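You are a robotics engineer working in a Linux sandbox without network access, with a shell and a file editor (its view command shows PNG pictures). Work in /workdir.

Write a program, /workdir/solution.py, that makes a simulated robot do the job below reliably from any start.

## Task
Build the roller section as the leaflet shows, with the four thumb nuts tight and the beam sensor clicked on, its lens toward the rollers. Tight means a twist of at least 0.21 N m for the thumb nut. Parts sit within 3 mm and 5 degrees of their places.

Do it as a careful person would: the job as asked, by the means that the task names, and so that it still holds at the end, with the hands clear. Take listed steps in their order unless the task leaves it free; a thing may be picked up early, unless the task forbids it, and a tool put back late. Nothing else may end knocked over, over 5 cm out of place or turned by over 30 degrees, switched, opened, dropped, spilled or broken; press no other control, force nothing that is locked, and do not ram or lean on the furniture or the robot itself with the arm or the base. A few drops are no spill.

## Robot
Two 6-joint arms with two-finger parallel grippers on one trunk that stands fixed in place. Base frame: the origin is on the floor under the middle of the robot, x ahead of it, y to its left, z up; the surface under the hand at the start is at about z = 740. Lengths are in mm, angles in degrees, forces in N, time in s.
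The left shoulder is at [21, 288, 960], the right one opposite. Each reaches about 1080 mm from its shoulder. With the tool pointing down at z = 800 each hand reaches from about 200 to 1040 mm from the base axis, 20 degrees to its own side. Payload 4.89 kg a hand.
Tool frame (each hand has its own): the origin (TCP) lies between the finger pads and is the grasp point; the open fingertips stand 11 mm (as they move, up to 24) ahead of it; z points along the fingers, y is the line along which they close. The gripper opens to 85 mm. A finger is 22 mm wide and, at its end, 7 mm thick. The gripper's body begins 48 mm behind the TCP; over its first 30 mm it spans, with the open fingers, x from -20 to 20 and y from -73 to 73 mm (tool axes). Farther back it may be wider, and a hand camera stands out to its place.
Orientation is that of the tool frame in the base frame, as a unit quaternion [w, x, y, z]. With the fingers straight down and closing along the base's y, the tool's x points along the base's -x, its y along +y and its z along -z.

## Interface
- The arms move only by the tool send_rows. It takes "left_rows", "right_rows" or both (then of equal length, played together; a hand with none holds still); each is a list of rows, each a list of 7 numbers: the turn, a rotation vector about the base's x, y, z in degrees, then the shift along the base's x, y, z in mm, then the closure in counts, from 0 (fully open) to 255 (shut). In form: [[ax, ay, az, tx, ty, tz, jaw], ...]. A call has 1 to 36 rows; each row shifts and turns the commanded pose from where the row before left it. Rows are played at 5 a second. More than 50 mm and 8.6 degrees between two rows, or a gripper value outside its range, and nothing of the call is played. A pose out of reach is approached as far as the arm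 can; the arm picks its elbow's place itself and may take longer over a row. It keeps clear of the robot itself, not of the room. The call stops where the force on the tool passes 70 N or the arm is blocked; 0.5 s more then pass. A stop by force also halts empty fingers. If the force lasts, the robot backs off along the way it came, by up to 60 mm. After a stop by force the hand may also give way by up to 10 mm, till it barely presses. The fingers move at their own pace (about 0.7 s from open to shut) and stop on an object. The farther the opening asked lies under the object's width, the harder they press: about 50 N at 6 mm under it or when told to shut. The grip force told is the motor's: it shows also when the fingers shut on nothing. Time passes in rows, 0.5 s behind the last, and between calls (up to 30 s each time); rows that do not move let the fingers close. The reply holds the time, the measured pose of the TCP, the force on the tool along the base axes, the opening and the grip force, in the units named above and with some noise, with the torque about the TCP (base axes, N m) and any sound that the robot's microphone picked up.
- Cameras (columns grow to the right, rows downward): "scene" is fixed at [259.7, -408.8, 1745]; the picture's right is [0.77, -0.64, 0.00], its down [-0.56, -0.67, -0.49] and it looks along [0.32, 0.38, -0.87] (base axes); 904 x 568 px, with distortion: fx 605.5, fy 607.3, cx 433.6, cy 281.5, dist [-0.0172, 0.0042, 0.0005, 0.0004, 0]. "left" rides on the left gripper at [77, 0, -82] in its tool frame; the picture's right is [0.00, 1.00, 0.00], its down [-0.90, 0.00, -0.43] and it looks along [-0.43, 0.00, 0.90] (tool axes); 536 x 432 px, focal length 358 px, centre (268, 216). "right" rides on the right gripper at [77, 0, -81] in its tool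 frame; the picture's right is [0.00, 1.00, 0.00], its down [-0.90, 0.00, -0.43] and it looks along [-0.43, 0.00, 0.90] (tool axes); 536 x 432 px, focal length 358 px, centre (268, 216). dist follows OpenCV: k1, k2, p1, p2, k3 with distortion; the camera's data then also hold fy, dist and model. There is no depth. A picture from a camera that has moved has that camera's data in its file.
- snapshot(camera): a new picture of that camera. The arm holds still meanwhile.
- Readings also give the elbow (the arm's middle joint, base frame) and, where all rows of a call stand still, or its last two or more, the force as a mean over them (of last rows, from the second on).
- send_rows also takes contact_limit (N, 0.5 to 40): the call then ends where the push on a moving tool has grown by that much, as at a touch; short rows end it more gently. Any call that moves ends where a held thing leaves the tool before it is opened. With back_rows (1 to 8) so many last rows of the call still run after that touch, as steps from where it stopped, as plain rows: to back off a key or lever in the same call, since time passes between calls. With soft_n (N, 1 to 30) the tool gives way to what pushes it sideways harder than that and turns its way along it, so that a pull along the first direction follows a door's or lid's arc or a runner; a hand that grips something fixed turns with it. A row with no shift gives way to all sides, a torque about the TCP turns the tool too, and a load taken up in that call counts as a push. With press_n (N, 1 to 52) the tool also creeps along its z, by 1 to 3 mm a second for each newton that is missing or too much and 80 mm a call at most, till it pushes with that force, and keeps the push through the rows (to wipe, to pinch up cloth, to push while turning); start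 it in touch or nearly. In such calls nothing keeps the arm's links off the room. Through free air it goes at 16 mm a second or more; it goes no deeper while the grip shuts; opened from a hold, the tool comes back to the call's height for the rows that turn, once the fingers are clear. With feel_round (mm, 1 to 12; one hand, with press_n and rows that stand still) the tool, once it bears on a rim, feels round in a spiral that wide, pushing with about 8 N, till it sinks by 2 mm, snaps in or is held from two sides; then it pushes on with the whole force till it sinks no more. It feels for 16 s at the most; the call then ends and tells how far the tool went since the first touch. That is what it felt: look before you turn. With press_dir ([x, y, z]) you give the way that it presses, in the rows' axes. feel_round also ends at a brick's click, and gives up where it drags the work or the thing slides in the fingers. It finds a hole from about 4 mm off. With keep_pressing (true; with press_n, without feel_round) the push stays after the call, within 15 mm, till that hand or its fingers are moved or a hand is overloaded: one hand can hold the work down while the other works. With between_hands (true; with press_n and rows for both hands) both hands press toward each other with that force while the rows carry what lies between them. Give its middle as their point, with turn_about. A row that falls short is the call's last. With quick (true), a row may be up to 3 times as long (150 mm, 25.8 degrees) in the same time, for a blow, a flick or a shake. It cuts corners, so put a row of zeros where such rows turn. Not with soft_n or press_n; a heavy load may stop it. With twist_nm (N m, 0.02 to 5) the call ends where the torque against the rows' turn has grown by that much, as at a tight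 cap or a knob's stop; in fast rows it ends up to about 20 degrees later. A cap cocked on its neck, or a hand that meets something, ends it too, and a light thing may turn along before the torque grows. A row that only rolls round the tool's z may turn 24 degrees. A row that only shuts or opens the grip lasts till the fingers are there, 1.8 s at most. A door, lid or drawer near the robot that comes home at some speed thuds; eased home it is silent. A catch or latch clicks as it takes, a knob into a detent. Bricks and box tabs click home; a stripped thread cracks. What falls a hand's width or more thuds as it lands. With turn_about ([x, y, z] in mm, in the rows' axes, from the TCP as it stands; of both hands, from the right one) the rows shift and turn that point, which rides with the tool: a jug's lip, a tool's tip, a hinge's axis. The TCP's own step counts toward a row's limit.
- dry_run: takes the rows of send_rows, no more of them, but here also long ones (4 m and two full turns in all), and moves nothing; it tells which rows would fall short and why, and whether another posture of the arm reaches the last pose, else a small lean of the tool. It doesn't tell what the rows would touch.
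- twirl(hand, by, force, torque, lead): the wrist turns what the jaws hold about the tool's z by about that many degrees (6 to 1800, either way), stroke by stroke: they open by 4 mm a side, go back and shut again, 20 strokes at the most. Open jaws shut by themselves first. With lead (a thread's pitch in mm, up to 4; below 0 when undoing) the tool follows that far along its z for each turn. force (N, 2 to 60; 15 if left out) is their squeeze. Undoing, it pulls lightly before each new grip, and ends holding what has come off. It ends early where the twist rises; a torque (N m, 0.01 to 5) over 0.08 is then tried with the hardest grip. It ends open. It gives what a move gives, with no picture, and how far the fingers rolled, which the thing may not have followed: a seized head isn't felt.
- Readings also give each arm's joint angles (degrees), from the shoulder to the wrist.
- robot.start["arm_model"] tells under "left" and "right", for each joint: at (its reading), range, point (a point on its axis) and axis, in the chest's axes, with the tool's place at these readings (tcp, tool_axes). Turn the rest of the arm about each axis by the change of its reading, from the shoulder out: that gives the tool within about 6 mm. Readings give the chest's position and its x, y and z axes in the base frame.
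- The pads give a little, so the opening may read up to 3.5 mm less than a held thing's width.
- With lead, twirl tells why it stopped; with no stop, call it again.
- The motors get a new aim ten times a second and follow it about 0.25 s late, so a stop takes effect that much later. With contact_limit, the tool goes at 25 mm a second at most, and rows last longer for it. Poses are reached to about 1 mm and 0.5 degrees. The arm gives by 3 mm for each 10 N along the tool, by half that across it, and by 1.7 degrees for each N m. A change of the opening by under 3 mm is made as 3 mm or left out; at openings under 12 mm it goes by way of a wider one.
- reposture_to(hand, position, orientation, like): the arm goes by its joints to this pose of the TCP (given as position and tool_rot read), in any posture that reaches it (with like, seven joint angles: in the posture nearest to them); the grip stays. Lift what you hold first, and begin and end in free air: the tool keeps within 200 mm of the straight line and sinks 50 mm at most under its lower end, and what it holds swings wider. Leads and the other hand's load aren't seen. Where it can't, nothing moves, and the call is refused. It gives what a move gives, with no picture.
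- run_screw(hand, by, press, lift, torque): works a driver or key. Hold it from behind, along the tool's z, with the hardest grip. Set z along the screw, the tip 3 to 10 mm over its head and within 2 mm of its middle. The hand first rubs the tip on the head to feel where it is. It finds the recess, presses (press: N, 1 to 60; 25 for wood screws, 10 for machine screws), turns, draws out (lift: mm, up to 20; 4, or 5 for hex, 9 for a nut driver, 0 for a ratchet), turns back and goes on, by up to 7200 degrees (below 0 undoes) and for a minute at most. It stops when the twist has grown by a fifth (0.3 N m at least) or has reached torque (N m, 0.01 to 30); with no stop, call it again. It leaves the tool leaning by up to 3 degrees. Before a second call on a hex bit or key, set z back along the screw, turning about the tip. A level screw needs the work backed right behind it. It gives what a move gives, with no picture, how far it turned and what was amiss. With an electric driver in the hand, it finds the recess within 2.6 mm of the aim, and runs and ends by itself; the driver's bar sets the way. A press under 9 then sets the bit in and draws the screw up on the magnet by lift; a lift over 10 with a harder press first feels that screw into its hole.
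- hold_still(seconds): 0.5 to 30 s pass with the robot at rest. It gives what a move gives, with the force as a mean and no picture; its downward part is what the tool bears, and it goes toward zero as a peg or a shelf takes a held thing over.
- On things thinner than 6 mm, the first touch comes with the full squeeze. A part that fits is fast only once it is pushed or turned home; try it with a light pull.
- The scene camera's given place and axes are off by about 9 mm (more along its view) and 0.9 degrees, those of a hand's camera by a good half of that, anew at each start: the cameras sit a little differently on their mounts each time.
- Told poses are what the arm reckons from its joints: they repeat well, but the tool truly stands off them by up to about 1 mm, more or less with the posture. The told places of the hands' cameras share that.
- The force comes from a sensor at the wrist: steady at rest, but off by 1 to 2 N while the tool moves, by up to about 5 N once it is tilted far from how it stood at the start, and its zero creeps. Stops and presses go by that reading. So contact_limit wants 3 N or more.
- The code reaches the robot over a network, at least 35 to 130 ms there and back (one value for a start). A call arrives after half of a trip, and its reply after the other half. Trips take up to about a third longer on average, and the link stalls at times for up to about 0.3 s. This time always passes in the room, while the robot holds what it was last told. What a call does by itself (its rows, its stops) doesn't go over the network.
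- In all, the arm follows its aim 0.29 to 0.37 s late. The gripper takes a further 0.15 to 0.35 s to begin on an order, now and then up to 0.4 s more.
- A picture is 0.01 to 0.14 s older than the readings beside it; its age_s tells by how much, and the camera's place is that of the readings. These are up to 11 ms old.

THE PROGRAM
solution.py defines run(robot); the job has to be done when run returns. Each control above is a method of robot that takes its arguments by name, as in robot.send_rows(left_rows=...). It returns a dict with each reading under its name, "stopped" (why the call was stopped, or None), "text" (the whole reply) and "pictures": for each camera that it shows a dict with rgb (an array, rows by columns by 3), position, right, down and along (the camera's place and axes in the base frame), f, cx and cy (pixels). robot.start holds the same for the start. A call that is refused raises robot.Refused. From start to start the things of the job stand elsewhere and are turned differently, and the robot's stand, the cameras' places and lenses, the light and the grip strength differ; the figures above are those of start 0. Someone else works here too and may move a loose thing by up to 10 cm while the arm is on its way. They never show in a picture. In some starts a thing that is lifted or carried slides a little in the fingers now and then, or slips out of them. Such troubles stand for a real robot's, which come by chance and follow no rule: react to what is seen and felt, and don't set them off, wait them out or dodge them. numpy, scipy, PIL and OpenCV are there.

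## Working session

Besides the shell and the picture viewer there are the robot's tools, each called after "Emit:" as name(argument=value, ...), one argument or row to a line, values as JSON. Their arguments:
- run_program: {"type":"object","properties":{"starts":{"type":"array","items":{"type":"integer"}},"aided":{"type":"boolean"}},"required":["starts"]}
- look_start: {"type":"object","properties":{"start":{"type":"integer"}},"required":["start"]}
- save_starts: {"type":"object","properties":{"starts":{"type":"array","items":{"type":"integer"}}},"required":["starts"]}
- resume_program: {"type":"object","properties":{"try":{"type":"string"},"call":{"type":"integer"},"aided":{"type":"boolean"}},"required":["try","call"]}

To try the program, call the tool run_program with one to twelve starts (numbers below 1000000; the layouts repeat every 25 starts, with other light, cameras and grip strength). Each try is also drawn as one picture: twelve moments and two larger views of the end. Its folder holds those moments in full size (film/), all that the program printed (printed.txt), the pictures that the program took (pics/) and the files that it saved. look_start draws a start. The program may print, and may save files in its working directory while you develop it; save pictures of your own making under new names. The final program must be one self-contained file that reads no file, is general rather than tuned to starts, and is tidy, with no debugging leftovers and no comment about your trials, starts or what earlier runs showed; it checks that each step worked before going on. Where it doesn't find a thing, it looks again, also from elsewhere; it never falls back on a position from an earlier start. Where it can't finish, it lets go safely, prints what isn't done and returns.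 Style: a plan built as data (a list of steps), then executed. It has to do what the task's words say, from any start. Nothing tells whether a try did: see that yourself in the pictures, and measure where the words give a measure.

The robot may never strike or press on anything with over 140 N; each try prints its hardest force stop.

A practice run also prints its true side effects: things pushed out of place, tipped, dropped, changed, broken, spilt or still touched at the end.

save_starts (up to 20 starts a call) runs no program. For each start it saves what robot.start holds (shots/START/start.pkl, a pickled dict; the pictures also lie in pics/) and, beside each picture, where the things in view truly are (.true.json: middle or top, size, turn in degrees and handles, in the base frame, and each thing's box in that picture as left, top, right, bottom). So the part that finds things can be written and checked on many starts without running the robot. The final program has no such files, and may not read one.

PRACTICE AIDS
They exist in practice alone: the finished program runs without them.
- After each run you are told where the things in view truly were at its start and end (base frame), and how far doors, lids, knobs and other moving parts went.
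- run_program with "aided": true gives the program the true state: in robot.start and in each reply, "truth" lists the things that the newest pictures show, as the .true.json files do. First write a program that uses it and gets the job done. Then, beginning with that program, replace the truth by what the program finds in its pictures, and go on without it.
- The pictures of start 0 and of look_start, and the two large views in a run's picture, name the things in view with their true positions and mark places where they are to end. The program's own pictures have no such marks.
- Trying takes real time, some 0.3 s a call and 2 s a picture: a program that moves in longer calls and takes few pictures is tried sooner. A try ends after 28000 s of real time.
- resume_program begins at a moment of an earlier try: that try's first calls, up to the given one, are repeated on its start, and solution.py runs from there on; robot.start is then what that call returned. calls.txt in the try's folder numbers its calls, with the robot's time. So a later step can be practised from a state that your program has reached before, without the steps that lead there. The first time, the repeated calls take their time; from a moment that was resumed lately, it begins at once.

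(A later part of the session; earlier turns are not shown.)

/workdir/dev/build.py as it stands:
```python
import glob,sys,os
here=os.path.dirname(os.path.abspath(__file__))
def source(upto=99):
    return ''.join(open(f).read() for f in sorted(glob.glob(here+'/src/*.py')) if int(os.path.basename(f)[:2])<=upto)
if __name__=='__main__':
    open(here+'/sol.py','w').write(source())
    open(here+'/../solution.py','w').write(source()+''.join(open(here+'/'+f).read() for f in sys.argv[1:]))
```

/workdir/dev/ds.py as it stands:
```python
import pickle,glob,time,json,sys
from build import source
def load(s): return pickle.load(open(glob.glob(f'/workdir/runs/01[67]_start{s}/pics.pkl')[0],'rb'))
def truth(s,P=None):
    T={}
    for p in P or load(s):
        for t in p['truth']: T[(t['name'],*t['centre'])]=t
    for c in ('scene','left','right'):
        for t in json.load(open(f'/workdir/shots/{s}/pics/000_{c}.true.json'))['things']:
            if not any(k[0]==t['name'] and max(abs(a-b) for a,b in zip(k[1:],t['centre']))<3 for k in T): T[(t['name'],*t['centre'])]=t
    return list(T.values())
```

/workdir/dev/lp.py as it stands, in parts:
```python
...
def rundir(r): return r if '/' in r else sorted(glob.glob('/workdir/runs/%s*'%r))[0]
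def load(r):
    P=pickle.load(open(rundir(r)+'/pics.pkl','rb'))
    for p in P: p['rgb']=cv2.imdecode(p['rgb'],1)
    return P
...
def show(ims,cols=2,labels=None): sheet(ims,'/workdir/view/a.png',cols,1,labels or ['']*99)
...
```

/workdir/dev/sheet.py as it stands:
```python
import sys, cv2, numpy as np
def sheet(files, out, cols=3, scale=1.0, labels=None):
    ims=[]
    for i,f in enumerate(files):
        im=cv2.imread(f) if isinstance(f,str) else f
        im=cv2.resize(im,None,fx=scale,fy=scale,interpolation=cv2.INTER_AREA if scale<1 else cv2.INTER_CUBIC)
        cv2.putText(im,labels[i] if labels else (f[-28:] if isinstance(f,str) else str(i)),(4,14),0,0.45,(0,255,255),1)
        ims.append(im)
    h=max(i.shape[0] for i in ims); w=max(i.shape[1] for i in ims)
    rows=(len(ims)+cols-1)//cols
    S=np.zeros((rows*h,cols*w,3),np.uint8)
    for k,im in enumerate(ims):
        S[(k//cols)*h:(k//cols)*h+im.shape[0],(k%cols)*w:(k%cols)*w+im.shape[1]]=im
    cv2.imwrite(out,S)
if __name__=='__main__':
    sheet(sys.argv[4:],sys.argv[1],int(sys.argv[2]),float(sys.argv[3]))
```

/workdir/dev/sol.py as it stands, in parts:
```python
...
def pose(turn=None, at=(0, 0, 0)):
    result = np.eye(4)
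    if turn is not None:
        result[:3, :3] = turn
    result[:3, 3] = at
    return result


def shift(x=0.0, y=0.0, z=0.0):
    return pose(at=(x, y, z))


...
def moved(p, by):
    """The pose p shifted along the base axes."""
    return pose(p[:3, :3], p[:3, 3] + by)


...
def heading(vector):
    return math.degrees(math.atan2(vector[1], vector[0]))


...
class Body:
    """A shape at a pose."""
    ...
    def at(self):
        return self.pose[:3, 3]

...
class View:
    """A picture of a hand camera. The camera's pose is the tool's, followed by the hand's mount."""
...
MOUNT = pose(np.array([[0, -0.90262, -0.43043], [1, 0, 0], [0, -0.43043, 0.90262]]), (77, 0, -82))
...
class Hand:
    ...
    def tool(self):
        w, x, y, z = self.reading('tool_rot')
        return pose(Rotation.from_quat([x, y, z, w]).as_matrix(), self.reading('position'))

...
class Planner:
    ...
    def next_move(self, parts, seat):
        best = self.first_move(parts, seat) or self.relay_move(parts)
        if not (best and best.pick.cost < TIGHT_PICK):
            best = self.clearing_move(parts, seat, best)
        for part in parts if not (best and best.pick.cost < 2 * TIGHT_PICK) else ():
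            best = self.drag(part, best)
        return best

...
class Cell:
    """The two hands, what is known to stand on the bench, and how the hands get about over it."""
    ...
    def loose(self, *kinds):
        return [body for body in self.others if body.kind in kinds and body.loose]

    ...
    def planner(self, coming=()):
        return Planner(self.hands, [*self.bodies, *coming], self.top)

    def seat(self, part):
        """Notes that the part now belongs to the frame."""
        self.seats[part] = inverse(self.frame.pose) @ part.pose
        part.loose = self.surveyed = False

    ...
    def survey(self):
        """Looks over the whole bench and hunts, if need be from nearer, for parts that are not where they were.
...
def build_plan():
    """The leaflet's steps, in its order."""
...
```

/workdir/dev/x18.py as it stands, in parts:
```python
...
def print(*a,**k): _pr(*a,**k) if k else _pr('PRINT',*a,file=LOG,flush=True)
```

Emit:
run_program(
  starts=[20,21,22,23,24],
)

```text
start 20: the program ran to its end; ended at 1942 s after 1025 calls; force stops 0; side effects: none; picture: runs/035_start20/film.png
truly, at the start (base frame, mm): roller frame middle [873.0, 78.0, 787.0], turned -93.0 degrees; lane roller middle [830.0, 414.0, 764.0], turned -88.0 degrees; lane roller middle [886.0, 415.0, 764.0], turned -88.0 degrees; lane roller middle [1032.0, 460.0, 752.0], turned -117.0 degrees; lane roller middle [774.0, 412.0, 764.0], turned -88.0 degrees; lane roller middle [840.0, -233.0, 757.0], turned 147.0 degrees; brake roller middle [1073.0, -160.0, 752.0], turned -90.0 degrees; lane roller middle [994.0, -232.0, 752.0], turned -93.0 degrees; lane roller middle [731.0, -411.0, 752.0], turned -23.0 degrees; keeper bar middle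 [729.0, 292.0, 744.0], turned -89.0 degrees; guide rail middle [654.0, 253.0, 754.0], turned 79.0 degrees; keeper bar middle [724.0, -76.0, 744.0], turned -88.0 degrees; guide rail middle [675.0, -156.0, 754.0], turned -90.0 degrees; end stop middle [1054.0, 106.0, 768.0], turned 165.0 degrees; thumb nut middle [650.0, 467.0, 748.0], turned 92.0 degrees; thumb nut middle [705.0, 601.0, 748.0], turned 5.0 degrees
truly, at the end (base frame, mm): roller frame middle [873.0, 78.0, 787.0], turned -93.0 degrees; lane roller middle [878.0, 183.0, 776.0], turned 177.0 degrees; lane roller middle [880.0, 225.0, 776.0], turned 177.0 degrees; lane roller middle [869.0, -26.0, 776.0], turned 177.0 degrees; lane roller middle [876.0, 142.0, 776.0], turned 177.0 degrees; lane roller middle [875.0, 100.0, 776.0], turned 177.0 degrees; brake roller middle [870.0, 15.0, 776.0], turned 177.0 degrees; lane roller middle [866.0, -68.0, 776.0], turned 177.0 degrees; lane roller middle [872.0, 58.0, 776.0], turned -3.0 degrees; keeper bar middle [789.0, 83.0, 790.0], turned -93.0 degrees; guide rail middle [958.0, 75.0, 808.0], turned 87.0 degrees; keeper bar middle [958.0, 75.0, 790.0], turned -93.0 degrees; guide rail middle [789.0, 83.0, 808.0], turned -93.0 degrees; end stop middle [864.0, -95.0, 784.0], turned 87.0 degrees; thumb nut middle [964.0, 200.0, 830.0], turned 46.0 degrees; thumb nut middle [795.0, 208.0, 830.0], turned -48.0 degrees
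brake roller in slot 6: no grasp brings a brake roller to its place
brake roller in slot 6: the brake roller is lost from sight
brake roller in slot 6: no grasp brings a brake roller to its place
brake roller in slot 6: no grasp brings a brake roller to its place
far left thumb nut tight: 0.47 N m
far right thumb nut tight: 0.55 N m
near left thumb nut tight: 0.49 N m
near right thumb nut tight: 0.52 N m
The roller section is built.

start 21: the program ran to its end; ended at 1372 s after 686 calls; force stops 0; side effects: none; picture: runs/035_start21/film.png
truly, at the start (base frame, mm): roller frame middle [821.0, -7.0, 787.0], turned -88.0 degrees; lane roller middle [797.0, 295.0, 764.0], turned -90.0 degrees; lane roller middle [979.0, 338.0, 755.0], turned 178.0 degrees; lane roller middle [1033.0, 242.0, 752.0], turned -172.0 degrees; lane roller middle [597.0, 299.0, 752.0], turned -117.0 degrees; lane roller middle [733.0, -329.0, 764.0], turned -91.0 degrees; brake roller middle [1007.0, -350.0, 752.0], turned -69.0 degrees; lane roller middle [845.0, -332.0, 764.0], turned -91.0 degrees; lane roller middle [702.0, -485.0, 752.0], turned 165.0 degrees; keeper bar middle [673.0, 108.0, 744.0], turned -89.0 degrees; guide rail middle [616.0, 20.0, 754.0], turned 85.0 degrees; keeper bar middle [613.0, -389.0, 744.0], turned 85.0 degrees; guide rail middle [565.0, -231.0, 754.0], turned -90.0 degrees; end stop middle [1001.0, -118.0, 768.0], turned 2.0 degrees; thumb nut middle [641.0, 456.0, 748.0], turned 50.0 degrees; thumb nut middle [857.0, 449.0, 748.0], turned 139.0 degrees
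truly, at the end (base frame, mm): roller frame middle [821.0, -7.0, 787.0], turned -88.0 degrees; lane roller middle [816.0, 139.0, 776.0], turned -178.0 degrees; lane roller middle [824.0, -112.0, 776.0], turned -178.0 degrees; lane roller middle [826.0, -154.0, 776.0], turned -178.0 degrees; lane roller middle [817.0, 98.0, 776.0], turned -178.0 degrees; lane roller middle [820.0, 14.0, 776.0], turned 2.0 degrees; brake roller middle [823.0, -70.0, 776.0], turned 2.0 degrees; lane roller middle [819.0, 56.0, 776.0], turned 2.0 degrees; lane roller middle [822.0, -28.0, 776.0], turned -178.0 degrees; keeper bar middle [905.0, -4.0, 790.0], turned 92.0 degrees; guide rail middle [905.0, -4.0, 808.0], turned 92.0 degrees; keeper bar middle [736.0, -9.0, 790.0], turned -88.0 degrees; guide rail middle [737.0, -9.0, 808.0], turned -88.0 degrees; end stop middle [825.0, -181.0, 784.0], turned -88.0 degrees; thumb nut middle [732.0, 116.0, 830.0], turned 2.0 degrees; thumb nut middle [901.0, 122.0, 830.0], turned 91.0 degrees
far left thumb nut tight: 0.51 N m
far right thumb nut: the fingers do not get round the thumb nut
far right thumb nut tight: 0.54 N m
near left thumb nut tight: 0.52 N m
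near right thumb nut tight: 0.50 N m
The roller section is built.

start 22: the program ran to its end; ended at 1437 s after 696 calls; force stops 0; side effects: none; picture: runs/035_start22/film.png
truly, at the start (base frame, mm): roller frame middle [775.0, 125.0, 787.0], turned -90.0 degrees; lane roller middle [740.0, 448.0, 764.0], turned -92.0 degrees; lane roller middle [700.0, 592.0, 752.0], turned 165.0 degrees; lane roller middle [909.0, 460.0, 755.0], turned 179.0 degrees; lane roller middle [589.0, 241.0, 752.0], turned -90.0 degrees; lane roller middle [623.0, -53.0, 760.0], turned 82.0 degrees; brake roller middle [799.0, -183.0, 764.0], turned -88.0 degrees; lane roller middle [985.0, -132.0, 752.0], turned -168.0 degrees; lane roller middle [634.0, -265.0, 757.0], turned -96.0 degrees; keeper bar middle [623.0, 285.0, 744.0], turned -87.0 degrees; guide rail middle [568.0, 295.0, 754.0], turned -90.0 degrees; keeper bar middle [630.0, -55.0, 744.0], turned -90.0 degrees; guide rail middle [552.0, -53.0, 754.0], turned -93.0 degrees; end stop middle [950.0, 16.0, 768.0], turned 30.0 degrees; thumb nut middle [514.0, 394.0, 748.0], turned 124.0 degrees; thumb nut middle [961.0, 358.0, 748.0], turned -173.0 degrees
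truly, at the end (base frame, mm): roller frame middle [775.0, 125.0, 787.0], turned -90.0 degrees; lane roller middle [775.0, 230.0, 776.0], turned -180.0 degrees; lane roller middle [775.0, 188.0, 776.0], turned -180.0 degrees; lane roller middle [775.0, 272.0, 776.0], turned 180.0 degrees; lane roller middle [775.0, -22.0, 776.0], turned 0.0 degrees; lane roller middle [774.0, 146.0, 776.0], turned 180.0 degrees; brake roller middle [774.0, 62.0, 776.0], turned 180.0 degrees; lane roller middle [775.0, 20.0, 776.0], turned 180.0 degrees; lane roller middle [775.0, 104.0, 776.0], turned -180.0 degrees; keeper bar middle [860.0, 125.0, 790.0], turned -90.0 degrees; guide rail middle [690.0, 125.0, 808.0], turned -90.0 degrees; keeper bar middle [691.0, 126.0, 790.0], turned -90.0 degrees; guide rail middle [859.0, 125.0, 808.0], turned -90.0 degrees; end stop middle [774.0, -49.0, 784.0], turned 90.0 degrees; thumb nut middle [690.0, 251.0, 830.0], turned 89.0 degrees; thumb nut middle [859.0, 251.0, 830.0], turned 176.0 degrees
lane roller in slot 8: the left hand was stopped on its way: stopped in row 4 (left hand): the held thing left the tool; the commanded pose is now the measured one
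far left thumb nut tight: 0.49 N m
far right thumb nut tight: 0.48 N m
near left thumb nut tight: 0.45 N m
near right thumb nut tight: 0.45 N m
The roller section is built.

start 23: the program ran to its end; ended at 1409 s after 706 calls; force stops 0; side effects: none; picture: runs/035_start23/film.png
truly, at the start (base frame, mm): roller frame middle [762.0, 58.0, 787.0], turned -92.0 degrees; lane roller middle [707.0, 404.0, 757.0], turned -117.0 degrees; lane roller middle [967.0, 309.0, 752.0], turned -106.0 degrees; lane roller middle [959.0, 454.0, 755.0], turned -180.0 degrees; lane roller middle [545.0, 520.0, 752.0], turned 92.0 degrees; lane roller middle [772.0, -291.0, 764.0], turned -86.0 degrees; brake roller middle [828.0, -288.0, 764.0], turned -86.0 degrees; lane roller middle [884.0, -284.0, 764.0], turned -86.0 degrees; lane roller middle [716.0, -294.0, 764.0], turned -86.0 degrees; keeper bar middle [630.0, 255.0, 744.0], turned -90.0 degrees; guide rail middle [593.0, 377.0, 754.0], turned 88.0 degrees; keeper bar middle [619.0, -130.0, 744.0], turned -90.0 degrees; guide rail middle [568.0, -75.0, 754.0], turned -86.0 degrees; end stop middle [958.0, -161.0, 768.0], turned 6.0 degrees; thumb nut middle [540.0, 353.0, 748.0], turned 150.0 degrees; thumb nut middle [630.0, -444.0, 748.0], turned 23.0 degrees
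truly, at the end (base frame, mm): roller frame middle [762.0, 58.0, 787.0], turned -92.0 degrees; lane roller middle [766.0, 164.0, 776.0], turned 177.0 degrees; lane roller middle [756.0, -88.0, 776.0], turned 177.0 degrees; lane roller middle [769.0, 205.0, 776.0], turned 177.0 degrees; lane roller middle [765.0, 122.0, 776.0], turned -3.0 degrees; lane roller middle [764.0, 80.0, 776.0], turned -2.0 degrees; brake roller middle [759.0, -5.0, 776.0], turned -3.0 degrees; lane roller middle [757.0, -47.0, 776.0], turned -2.0 degrees; lane roller middle [761.0, 38.0, 776.0], turned -2.0 degrees; keeper bar middle [678.0, 61.0, 790.0], turned -92.0 degrees; guide rail middle [847.0, 55.0, 808.0], turned -93.0 degrees; keeper bar middle [846.0, 55.0, 790.0], turned -92.0 degrees; guide rail middle [678.0, 62.0, 808.0], turned -92.0 degrees; end stop middle [754.0, -116.0, 784.0], turned -93.0 degrees; thumb nut middle [683.0, 188.0, 830.0], turned 136.0 degrees; thumb nut middle [852.0, 181.0, 830.0], turned -94.0 degrees
lane roller in slot 8: the lane roller is not where it was
far left thumb nut tight: 0.52 N m
far right thumb nut tight: 0.58 N m
near left thumb nut tight: 0.47 N m
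near right thumb nut tight: 0.50 N m
beam sensor: the left hand was stopped on its way: stopped in row 21 (left hand): the held thing left the tool; the commanded pose is now the measured one
The roller section is built.

start 24: the program ran to its end; ended at 1288 s after 643 calls; force stops 0; side effects: none; picture: runs/035_start24/film.png
truly, at the start (base frame, mm): roller frame middle [821.0, 22.0, 787.0], turned -90.0 degrees; lane roller middle [788.0, 343.0, 764.0], turned -86.0 degrees; lane roller middle [843.0, 346.0, 764.0], turned -86.0 degrees; lane roller middle [899.0, 350.0, 764.0], turned -86.0 degrees; lane roller middle [951.0, 250.0, 752.0], turned 87.0 degrees; lane roller middle [796.0, -294.0, 764.0], turned -87.0 degrees; brake roller middle [852.0, -291.0, 764.0], turned -87.0 degrees; lane roller middle [960.0, -286.0, 752.0], turned -92.0 degrees; lane roller middle [728.0, -263.0, 757.0], turned -62.0 degrees; keeper bar middle [660.0, 176.0, 744.0], turned -88.0 degrees; guide rail middle [620.0, 205.0, 754.0], turned -90.0 degrees; keeper bar middle [671.0, -161.0, 744.0], turned -87.0 degrees; guide rail middle [588.0, -142.0, 754.0], turned -92.0 degrees; end stop middle [1003.0, -91.0, 768.0], turned 27.0 degrees; thumb nut middle [665.0, 385.0, 748.0], turned 129.0 degrees; thumb nut middle [598.0, 459.0, 748.0], turned 140.0 degrees
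truly, at the end (base frame, mm): roller frame middle [821.0, 22.0, 787.0], turned -90.0 degrees; lane roller middle [822.0, 127.0, 776.0], turned 0.0 degrees; lane roller middle [821.0, 168.0, 776.0], turned 180.0 degrees; lane roller middle [822.0, 85.0, 776.0], turned 0.0 degrees; lane roller middle [821.0, -125.0, 776.0], turned 180.0 degrees; lane roller middle [822.0, 43.0, 776.0], turned 0.0 degrees; brake roller middle [821.0, -41.0, 776.0], turned 0.0 degrees; lane roller middle [821.0, -83.0, 776.0], turned 180.0 degrees; lane roller middle [821.0, 1.0, 776.0], turned 180.0 degrees; keeper bar middle [906.0, 22.0, 790.0], turned 90.0 degrees; guide rail middle [906.0, 22.0, 808.0], turned -90.0 degrees; keeper bar middle [737.0, 22.0, 790.0], turned -90.0 degrees; guide rail middle [737.0, 22.0, 808.0], turned -90.0 degrees; end stop middle [820.0, -152.0, 784.0], turned -90.0 degrees; thumb nut middle [906.0, 148.0, 830.0], turned 96.0 degrees; thumb nut middle [737.0, 148.0, 830.0], turned 89.0 degrees
far left thumb nut tight: 0.45 N m
far right thumb nut tight: 0.48 N m
near left thumb nut tight: 0.51 N m
near right thumb nut tight: 0.46 N m
The roller section is built.
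```

```bash
cd /workdir/dev; md5sum ../solution.py final_A.py; ls ../runs/035_start20 ../runs/035_start20/pics | head -20; ls ../runs/035_start20/pics | sort -n | tail -24 | tr '\n' ' '; cat ../runs/035_start20/pics/$(ls ../runs/035_start20/pics | sort -n | grep json | tail -1)
```

```text
1a5097d98bf6a1e449cc9673754cd3d2  ../solution.py
1a5097d98bf6a1e449cc9673754cd3d2  final_A.py
../runs/035_start20:
calls.txt
film
film.png
pics
printed.txt
solution.py

../runs/035_start20/pics:
000_left.json
000_left.png
000_right.json
000_right.png
000_scene.json
000_scene.png
003_left.json
003_left.png
006_left.json
006_left.png
008_left.json
1053_left.json 1053_left.png 1064_left.json 1064_left.png 1066_left.json 1066_left.png 1068_left.json 1068_left.png 1070_left.json 1070_left.png 1072_left.json 1072_left.png 1074_left.json 1074_left.png 1077_right.json 1077_right.png 1079_right.json 1079_right.png 1081_right.json 1081_right.png 1083_right.json 1083_right.png 1085_right.json 1085_right.png {"position": [393.1, -130.4, 1181.4], "right": [-0.0034, 1.0, 0.0091], "down": [0.9023, -0.0008, 0.4311], "along": [0.4311, 0.0097, -0.9023], "f": 357.5, "cx": 268.0, "cy": 216.0, "age_s": 0.024}
```

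```bash
cd /workdir/dev; cat > endpics.py <<'E'
import sys,glob,os,cv2,numpy as np
rows=[]
for run in sorted(glob.glob('/workdir/runs/%s*'%sys.argv[1]))[int(sys.argv[2]):int(sys.argv[3])]:
    F=sorted(glob.glob(run+'/pics/*.png'),key=lambda f:int(os.path.basename(f).split('_')[0]))[-11:]
    ims=[cv2.imread(F[i]) for i in (0,4,9)]
    ims=[((im/255.)**.75*255).astype(np.uint8) for im in ims]
    cv2.putText(ims[0],run.split('_')[-1],(5,22),0,.8,(0,255,255),2)
    rows.append(np.hstack([im[:360] for im in ims]))
cv2.imwrite('/workdir/view/a.png',np.vstack(rows))
E
python3 endpics.py 035 0 5
```

```text
(no output)
```

View /workdir/view/a.png

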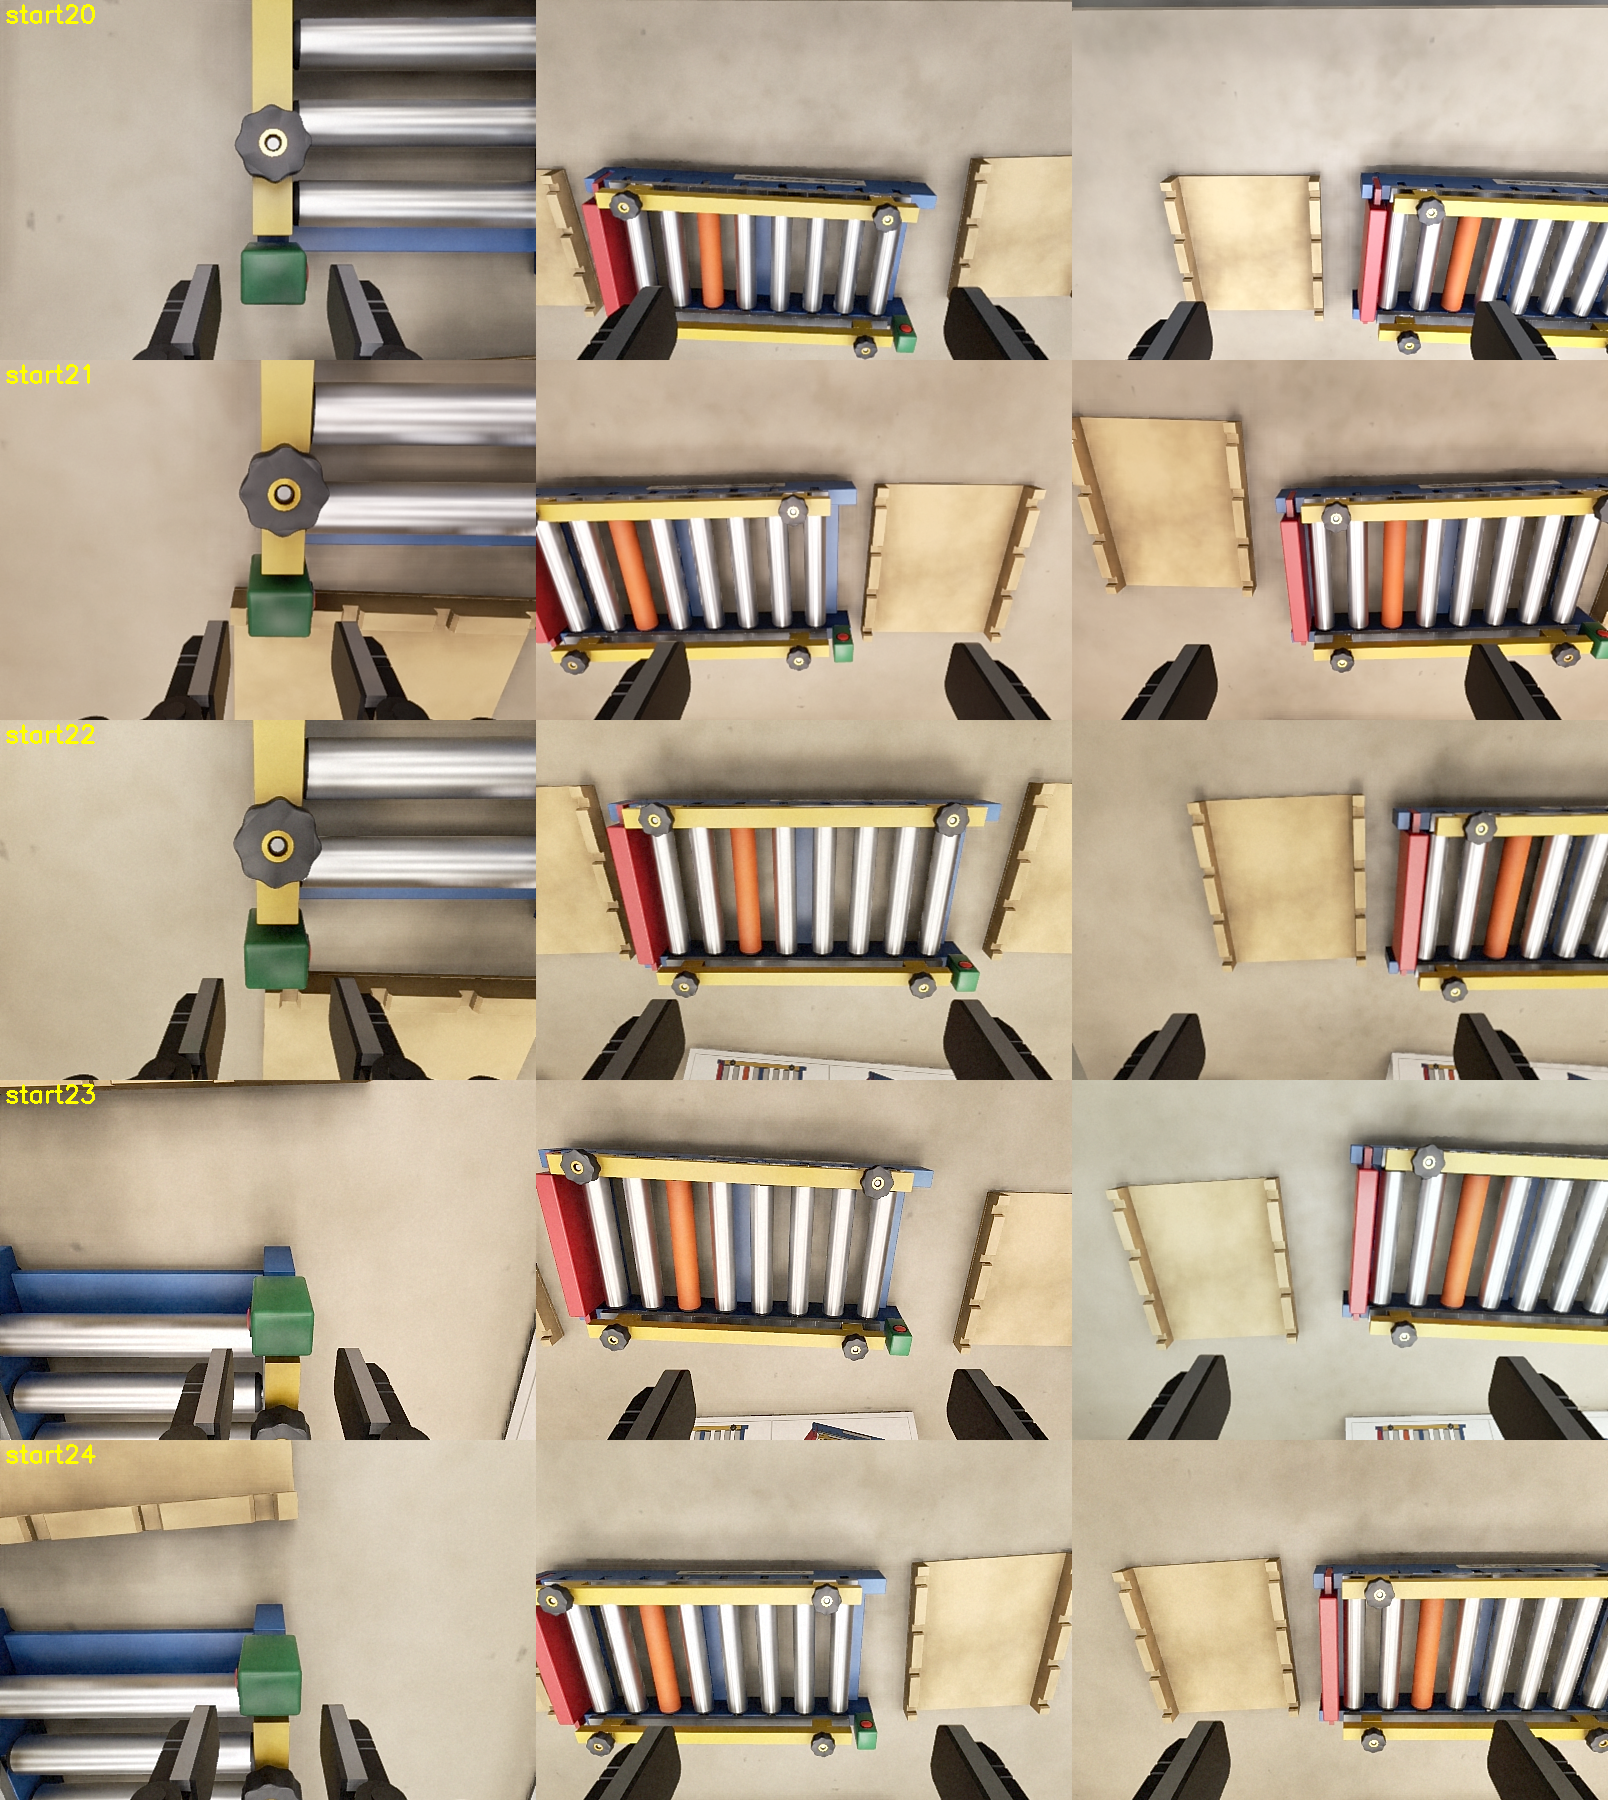

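```bash
cd /workdir/dev; cat rp.py; cat resume.py; cat pp.sh; sed -n 1,60p p1.py 2>/dev/null; awk '{print $1,$2,$4}' ../runs/035_start20/calls.txt | sed -n 100,420p | awk '$3=="snapshot"{printf "[%s]",$1; next}{if($2-p>9)printf " (%s +%ds) ",$1,$2-p}{p=$2}' | fold -w 200
```

```text
"""offline replay helpers: a cell from a logged state"""
from lp import *
def cell_at(run,n):
    S=pickle.load(open(rundir(run)+'/states.pkl','rb')); st=pickle.loads(S[n])
    class Rb: pass
    rb=Rb(); rb.start=pickle.load(open('/workdir/shots/%d/start.pkl'%(int(rundir(run).split('start')[1])%25),'rb')); rb.start['arm_model']=st['model']
    c=Cell(rb); c.frame=Body('frame',st['frame']); c.top=st['top']
    for k,q,l,s in st['others']:
        b=Body(k,q); b.loose=l; c.others.append(b)
        if s is not None: c.seats[b]=s
    for h,(m,j) in zip(c.hands,st['hands']): h.mount,h.jaw=m,j
    return c,build_plan()[st['i']]
def gd(g): return '%d/%d'%(-(g.tool@shift(z=20))[0,3],round(math.degrees(math.atan2(g.tool[0,2],-g.tool[2,2]))))
def md(m):
    if not m: return 'none'
    if isinstance(m,Drag): return 'drag %s by %s cost %.0f'%(m.part.kind,m.by.round(),m.cost)
    return '%s %s -> %s %s %s cost %.0f pk %.1f'%(m.part.kind,m.part.at.round(),m.goal[:3,3].round(),m.hand.name,gd(m.grasp),m.cost,m.pick.cost)
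"""python3 resume.py RUN CALL : builds a debug solution that goes on from a saved step"""
import sys,pickle,base64,zlib,glob
from build import source
S=pickle.load(open(sorted(glob.glob('/workdir/runs/%s*'%sys.argv[1]))[0]+'/states.pkl','rb'))[int(sys.argv[2])]
open('/workdir/solution.py','w').write(source()+open('dbg.py').read()+'\nimport base64,zlib\nRESUME=pickle.loads(zlib.decompress(base64.b64decode(%r)))\n'%base64.b64encode(zlib.compress(S)))
export OMP_NUM_THREADS=1 OPENBLAS_NUM_THREADS=1; python3 p1.py "${1:-range(10)}" > /tmp/o1 & python3 p1.py "${2:-range(10,20)}" > /tmp/o2; wait; cat /tmp/o1 /tmp/o2
from ds import *
exec(source(59))
np.set_printoptions(precision=1, suppress=True, linewidth=170)
M=pickle.load(open('mounts.pkl','rb'))
R=pickle.load(open('found.pkl','rb'))
class Rb: pass
TOPS=pickle.load(open('tops.pkl','rb'))
def world(s):
    rb=Rb(); rb.start=pickle.load(open(f'../shots/{s}/start.pkl','rb')); link=Link(rb)
    B=[Body('frame',M[s,'left','f'])]+[Body(r[1],r[4]) for r in R if r[0]==s]
    for t in truth(s):
        if t['name']=='lane roller' and min(np.linalg.norm(b.at-t['centre']) for b in B)>10: B.append(Body('lane roller',flat(*t['centre'],t['yaw'])))
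    return [Hand(link,'left'),Hand(link,'right')],B
SEATS=[('lane roller',flat(x,0,36,90)) for i,x in enumerate(SLOTS) if i!=5]+[('brake roller',flat(SLOTS[5],0,36,90))]
SEATS+=[(k,flat(0,y,z,0)) for k,z in(('keeper bar',50),('guide rail',68)) for y in(SIDE_Y,-SIDE_Y)]
SEATS+=[('thumb nut',flat(x,y,90,0)) for x in(-126,126) for y in(SIDE_Y,-SIDE_Y)]+[('end stop',flat(174,0,43.5,90)),('beam sensor',flat(-177,84.5,66,180))]
def gd(g): return '%d/%d'%(-(g.tool@shift(z=20))[0,3],round(math.degrees(math.atan2(g.tool[0,2],-g.tool[2,2]))))
if __name__=='__main__':
  for s in eval(sys.argv[1]):
    H,B=world(s); F=B[0].pose; out=[]; t0=time.time()
    bench=TOPS[s]
    def do(m,tag):
        if isinstance(m,Drag): out.append('drag %s %.0f'%(m.part.kind[:4],m.cost)); m.part.pose=m.goal; return
        t=m.part.pose@m.pick.twin@m.grasp.tool
        if (m.cost>9 or tag) and not(tag=='stage ' and 'beam' in m.part.kind and m.pick.cost<4): out.append('%s%s %.0f(%s %s pk%.0f o%d pl%.0f)'%(tag,m.part.kind[:4],m.cost,m.hand.name[0],gd(m.grasp) if 'beam' not in m.part.kind else 'w%d t%d'%(m.grasp.width,math.degrees(math.acos(-t[2,2]))),m.pick.cost,m.pick.opening,m.place.cost)+(str(m.goal[:2,3].round()) if tag else ''))
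        m.part.pose=m.goal
    for n,(kind,seat) in enumerate(SEATS):
        if n==8:
            for j in (16,17):
                k=SEATS[j][0]; goal=F@SEATS[j][1]; part=[b for b in B if b.kind==k]
                later=Planner(H,B+[Body(a,F@b) for a,b in SEATS[8:j]],bench)
                m=later.first_move(part,goal)
                if not m or m.pick.cost>6:
                    m=Planner(H,B,bench).first_move(part,goal,later)
                    if m: do(m,'early ')
                    else: out.append('NOEARLY '+k)
        goal=F@seat
        for it in range(5):
            loose=[b for b in B if b.kind==kind and b.loose]; pl=Planner(H,B,bench)
            m=pl.next_move(loose,goal)
            if not m: out.append('NO %s %s'%(kind[:4],loose[0].at.round())); loose[0].pose=goal; loose[0].loose=False; break
            do(m,'' if m.goal is goal else 'stage ' if m.part.kind==kind else 'clear ')
            if m.goal is goal: m.part.loose=False; break
    print(s,'%.0fs'%(time.time()-t0),'; '.join(out),flush=True)
[100] (101 +201s) [107][113][116][123][129][132][140][146] (147 +18s) [151][153][155][157][159][162][164][166][168][170] (171 +20s) [179][181][183][185][187][190][192][194][196][198] (199 +24s) [201][
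203][205][207][209][212][214][216][218][220] (221 +19s) [223][225][227][229][231][234][236][238][240][242][244][251][258] (259 +20s) [261][268] (273 +11s) [274][276][278][280][282][285][287][289][291]
[293][296][303][313][315][322][335][337][344][357][360][367][376][386][389][396][404]
```

View /workdir/runs/035_start20/film.png

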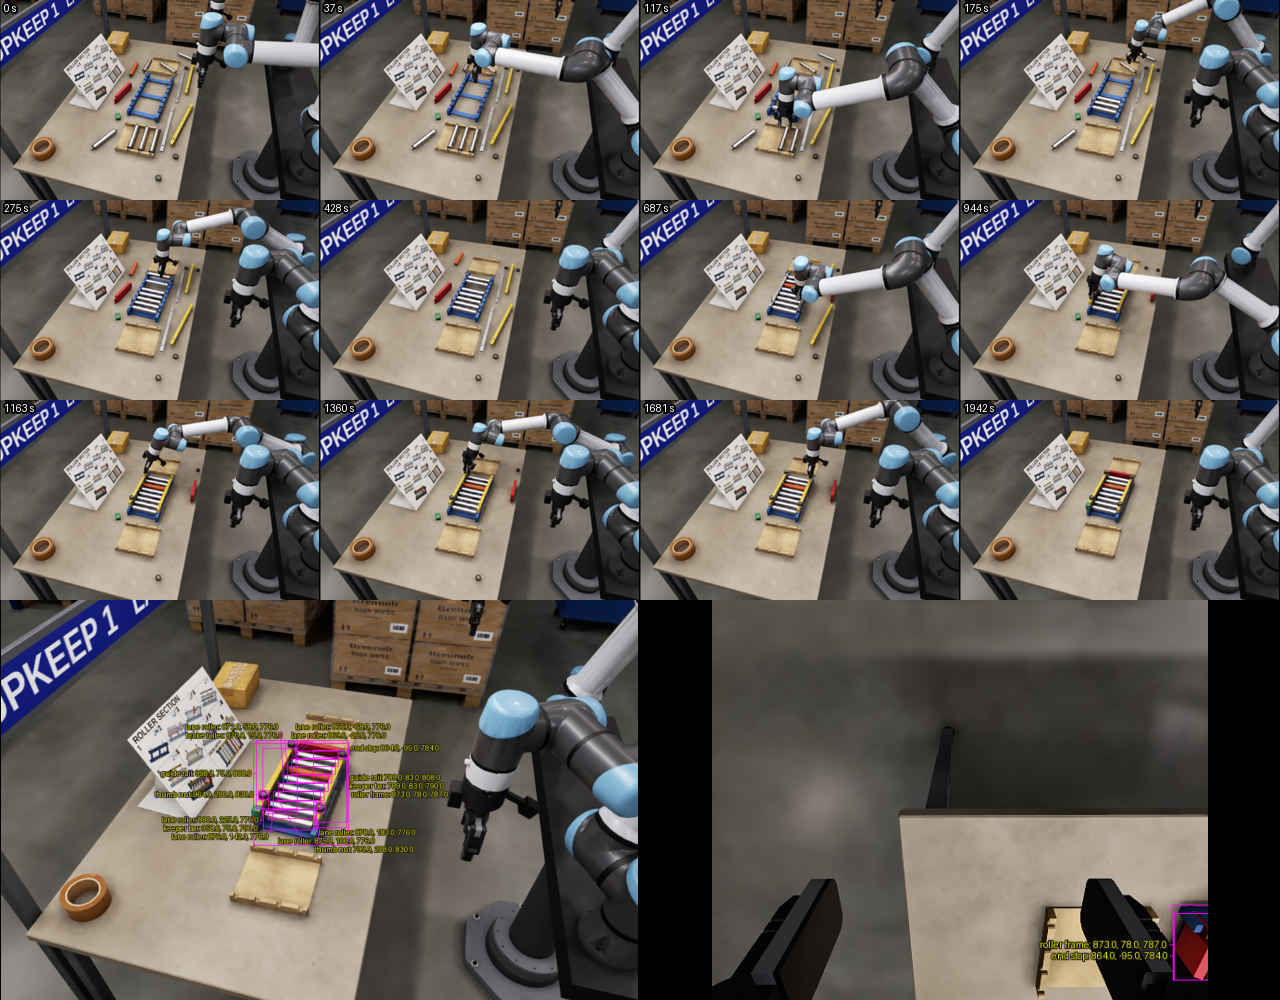

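Emit:
save_starts(
  starts=[20,21,22,23,24],
)

```text
shots/20: start.pkl, pics/000_scene.true.json, pics/000_right.true.json, pics/000_left.true.json
shots/21: start.pkl, pics/000_scene.true.json, pics/000_right.true.json, pics/000_left.true.json
shots/22: start.pkl, pics/000_scene.true.json, pics/000_right.true.json, pics/000_left.true.json
shots/23: start.pkl, pics/000_scene.true.json, pics/000_right.true.json, pics/000_left.true.json
shots/24: start.pkl, pics/000_scene.true.json, pics/000_right.true.json, pics/000_left.true.json
```

```bash
cd /workdir/dev; cat > rs.py <<'E'
"""replay the first survey of a clean run from its pictures"""
from lp import *
import json,os
def files(run): return sorted((f for f in glob.glob(run+'/pics/*.json') if not os.path.basename(f).startswith('000')),key=lambda f:int(os.path.basename(f).split('_')[0]))
def view_of(f,hand):
    p=json.load(open(f)); p['rgb']=cv2.imread(f[:-4]+'png')[:,:,::-1].copy()
    axes=Rotation.from_matrix(np.stack([p[k] for k in ('right','down','along')],1)).as_matrix()
    R=axes@MOUNT[:3,:3].T
    return View(p,pose(R,np.array(p['position'])-R@MOUNT[:3,3]),85,hand)
def replay(run):
    run=rundir(run); F=iter(files(run))
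    class Rb: pass
    rb=Rb(); rb.start=pickle.load(open('/workdir/shots/%d/start.pkl'%(int(run.split('start')[1])%25),'rb'))
    c=Cell(rb)
    c.look=lambda hand,tools:[view_of(next(F),hand) for t in tools]
    c.survey(); return c
def gd(g): return '%d/%d'%(-(g.tool@shift(z=20))[0,3],round(math.degrees(math.atan2(g.tool[0,2],-g.tool[2,2]))))
def md(m):
    if not m: return 'none'
    if isinstance(m,Drag): return 'drag %s by %s cost %.0f'%(m.part.kind,m.by.round(),m.cost)
    t=m.part.pose@m.pick.twin@m.grasp.tool
    return '%s %s -> %s %s %s roll %.0f cost %.0f pk %.1f'%(m.part.kind,m.part.at.round(),m.goal[:3,3].round(),m.hand.name,gd(m.grasp),math.degrees(math.asin(t[2,1])),m.cost,m.pick.cost)
def saved(s):
    d=pickle.load(open('w%d.pkl'%s,'rb'))
    class Rb: pass
    rb=Rb(); rb.start=pickle.load(open('/workdir/shots/%d/start.pkl'%s,'rb')); c=Cell(rb)
    B=[Body(k,q) for k,q in d['B']]; c.frame,c.others,c.top=B[0],B[1:],d['top']; return c
if __name__=='__main__':
    for s in map(int,sys.argv[1:]):
        c=replay('035_start%d'%s); pickle.dump(dict(B=[(b.kind,b.pose) for b in c.bodies],top=c.top),open('w%d.pkl'%s,'wb'))
        print(s,[(b.kind[:5],b.at.round().tolist()) for b in c.bodies if b.kind in('brake roller','leaflet','end stop','beam sensor')],c.hands[1].base)
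E
python3 rs.py 20 21 22 23 24; python3 - <<'E'
import sys; sys.path.insert(0,'/workdir/dev')
from rs import *
run=rundir('035_start20'); c=saved(20)
for f in files(run):
    n=int(os.path.basename(f).split('_')[0])
    if 150<n<330:
        v=view_of(f,c.hands[0]); print(n,v.tool[:3,3].round(),v.tool[:3,2].round(1),end=' | ') if v.tool[2,3]<1030 else None
E
```

```text
20 [('end s', [1057.0, 106.0, 768.0]), ('beam ', [1023.0, 293.0, 751.0]), ('leafl', [1154.0, 69.0, 740.0]), ('brake', [1072.0, -159.0, 753.0])] [  60.  -419.9  960. ]
21 [('end s', [1000.0, -117.0, 768.0]), ('beam ', [1011.0, 74.0, 751.0]), ('leafl', [1127.0, -45.0, 740.0]), ('brake', [1006.0, -349.0, 753.0])] [  60.2 -420.   960. ]
22 [('end s', [950.0, 15.0, 768.0]), ('beam ', [907.0, 149.0, 751.0]), ('leafl', [1056.0, 162.0, 740.0]), ('brake', [799.0, -183.0, 764.0])] [  60.  -420.1  959.9]
23 [('end s', [960.0, -161.0, 768.0]), ('beam ', [925.0, 47.0, 751.0]), ('leafl', [1035.0, 80.0, 740.0]), ('brake', [829.0, -288.0, 764.0])] [  60.  -419.9  960. ]
24 [('end s', [1004.0, -91.0, 768.0]), ('beam ', [1022.0, 170.0, 751.0]), ('leafl', [1115.0, 58.0, 740.0]), ('brake', [851.0, -291.0, 764.0])] [  60.  -419.7  959.8]
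155 [848. -26. 835.] [ 0.2 -0.  -1. ] | 159 [ 989. -252.  837.] [ 0.2 -0.  -1. ] | 168 [846. -67. 826.] [-0.  0. -1.] | 174 [846. -67. 841.] [-0.  0. -1.] | 281 [1060. -347.  838.] [ 0.4 -0.  -0.9] | 288 [812.  18. 827.] [ 0.  0. -1.] | 295 [810.  19. 843.] [ 0.  0. -1.] | 299 [1054.  120.  859.] [ 0.6 -0.2 -0.8] | 306 [631. -13. 830.] [-0.  0. -1.] | 
```

```bash
cd /workdir/dev; cat > t2.py <<'E'
from rs import *
import time
c=saved(20); plan=build_plan()
lanes=c.loose('lane roller')
for p,st in zip(lanes,plan[1:8]): p.pose=c.frame.pose@st.seat; c.seat(p)
b=c.loose('brake roller')[0]; seat=c.frame.pose@plan[8].seat; h=c.hands[1]
print(b.at,heading(b.pose[:3,0]))
base=b.pose
for dx,dy in ((0,0),(-5,0),(-10,0),(-20,0),(-30,0),(-40,0),(-60,0),(0,-130),(0,-200),(-10,-200),(10,0),(25,0)):
    b.pose=moved(base,(dx,dy,0)); t=time.time(); m=c.planner().next_move([b],seat); print(dx,dy,md(m),'%.0fs'%(time.time()-t),flush=True)
E
python3 t2.py
```

```text
[1072.28 -159.27  752.54] 90.60750865109273
0 0 none 20s
-5 0 none 21s
-10 0 none 21s
-20 0 drag brake roller by [-20.  -0.   0.] cost 39 22s
-30 0 brake roller [1042. -159.  753.] -> [ 750. -430.  752.] right 61/24 roll -16 cost 38 pk 11.7 10s
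-40 0 brake roller [1032. -159.  753.] -> [871.  16. 776.] right 60/12 roll -16 cost 15 pk 6.5 1s
-60 0 brake roller [1012. -159.  753.] -> [871.  16. 776.] right 40/0 roll -16 cost 12 pk 4.7 1s
0 -130 none 22s
0 -200 none 22s
-10 -200 drag brake roller by [-20.  -0.   0.] cost 32 22s
10 0 none 20s
25 0 none 20s
```

```bash
cd /workdir/dev; cat > t3.py <<'E'
from rs import *
run=rundir('035_start20'); c=saved(20); ims=[];L=[]
for f in files(run):
    n=int(os.path.basename(f).split('_')[0])
    if n<290 and 'right' in f:
        v=view_of(f,c.hands[1])
        if (abs(v.tool[0,3]-880)<15 and v.tool[2,3]>1030) or n==281 or (n>175 and v.tool[2,3]<1030): ims.append(cv2.resize(v.rgb[:,:,::-1],None,fx=.8,fy=.8)); L.append(str(n))
show(ims,4,L)
E
python3 t3.py; sed -n 144,150p ../runs/035_start20/calls.txt;  sed -n 168,180p ../runs/035_start20/calls.txt; sed -n 240,252p ../runs/035_start20/calls.txt
```

```text
144 283.5 s send_rows
145 284.8 s send_rows
146 284.8 s snapshot
147 303.3 s send_rows
148 304.6 s send_rows
149 308.9 s send_rows
150 310.7 s send_rows
168 333.3 s snapshot
169 335.8 s send_rows
170 335.9 s snapshot
171 355.9 s send_rows
172 358.6 s send_rows
173 366.4 s send_rows
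174 367.7 s send_rows
175 371.2 s send_rows
176 372.4 s send_rows
177 377.1 s send_rows
178 378.4 s send_rows
179 378.4 s snapshot
180 381.1 s send_rows
240 495.8 s snapshot
241 498.2 s send_rows
242 498.3 s snapshot
243 506.1 s send_rows
244 506.1 s snapshot
245 507.2 s send_rows
246 509.5 s send_rows
247 510.9 s send_rows
248 512.2 s send_rows
249 517.3 s send_rows
250 518.7 s send_rows
251 518.7 s snapshot
252 520.6 s send_rows
```

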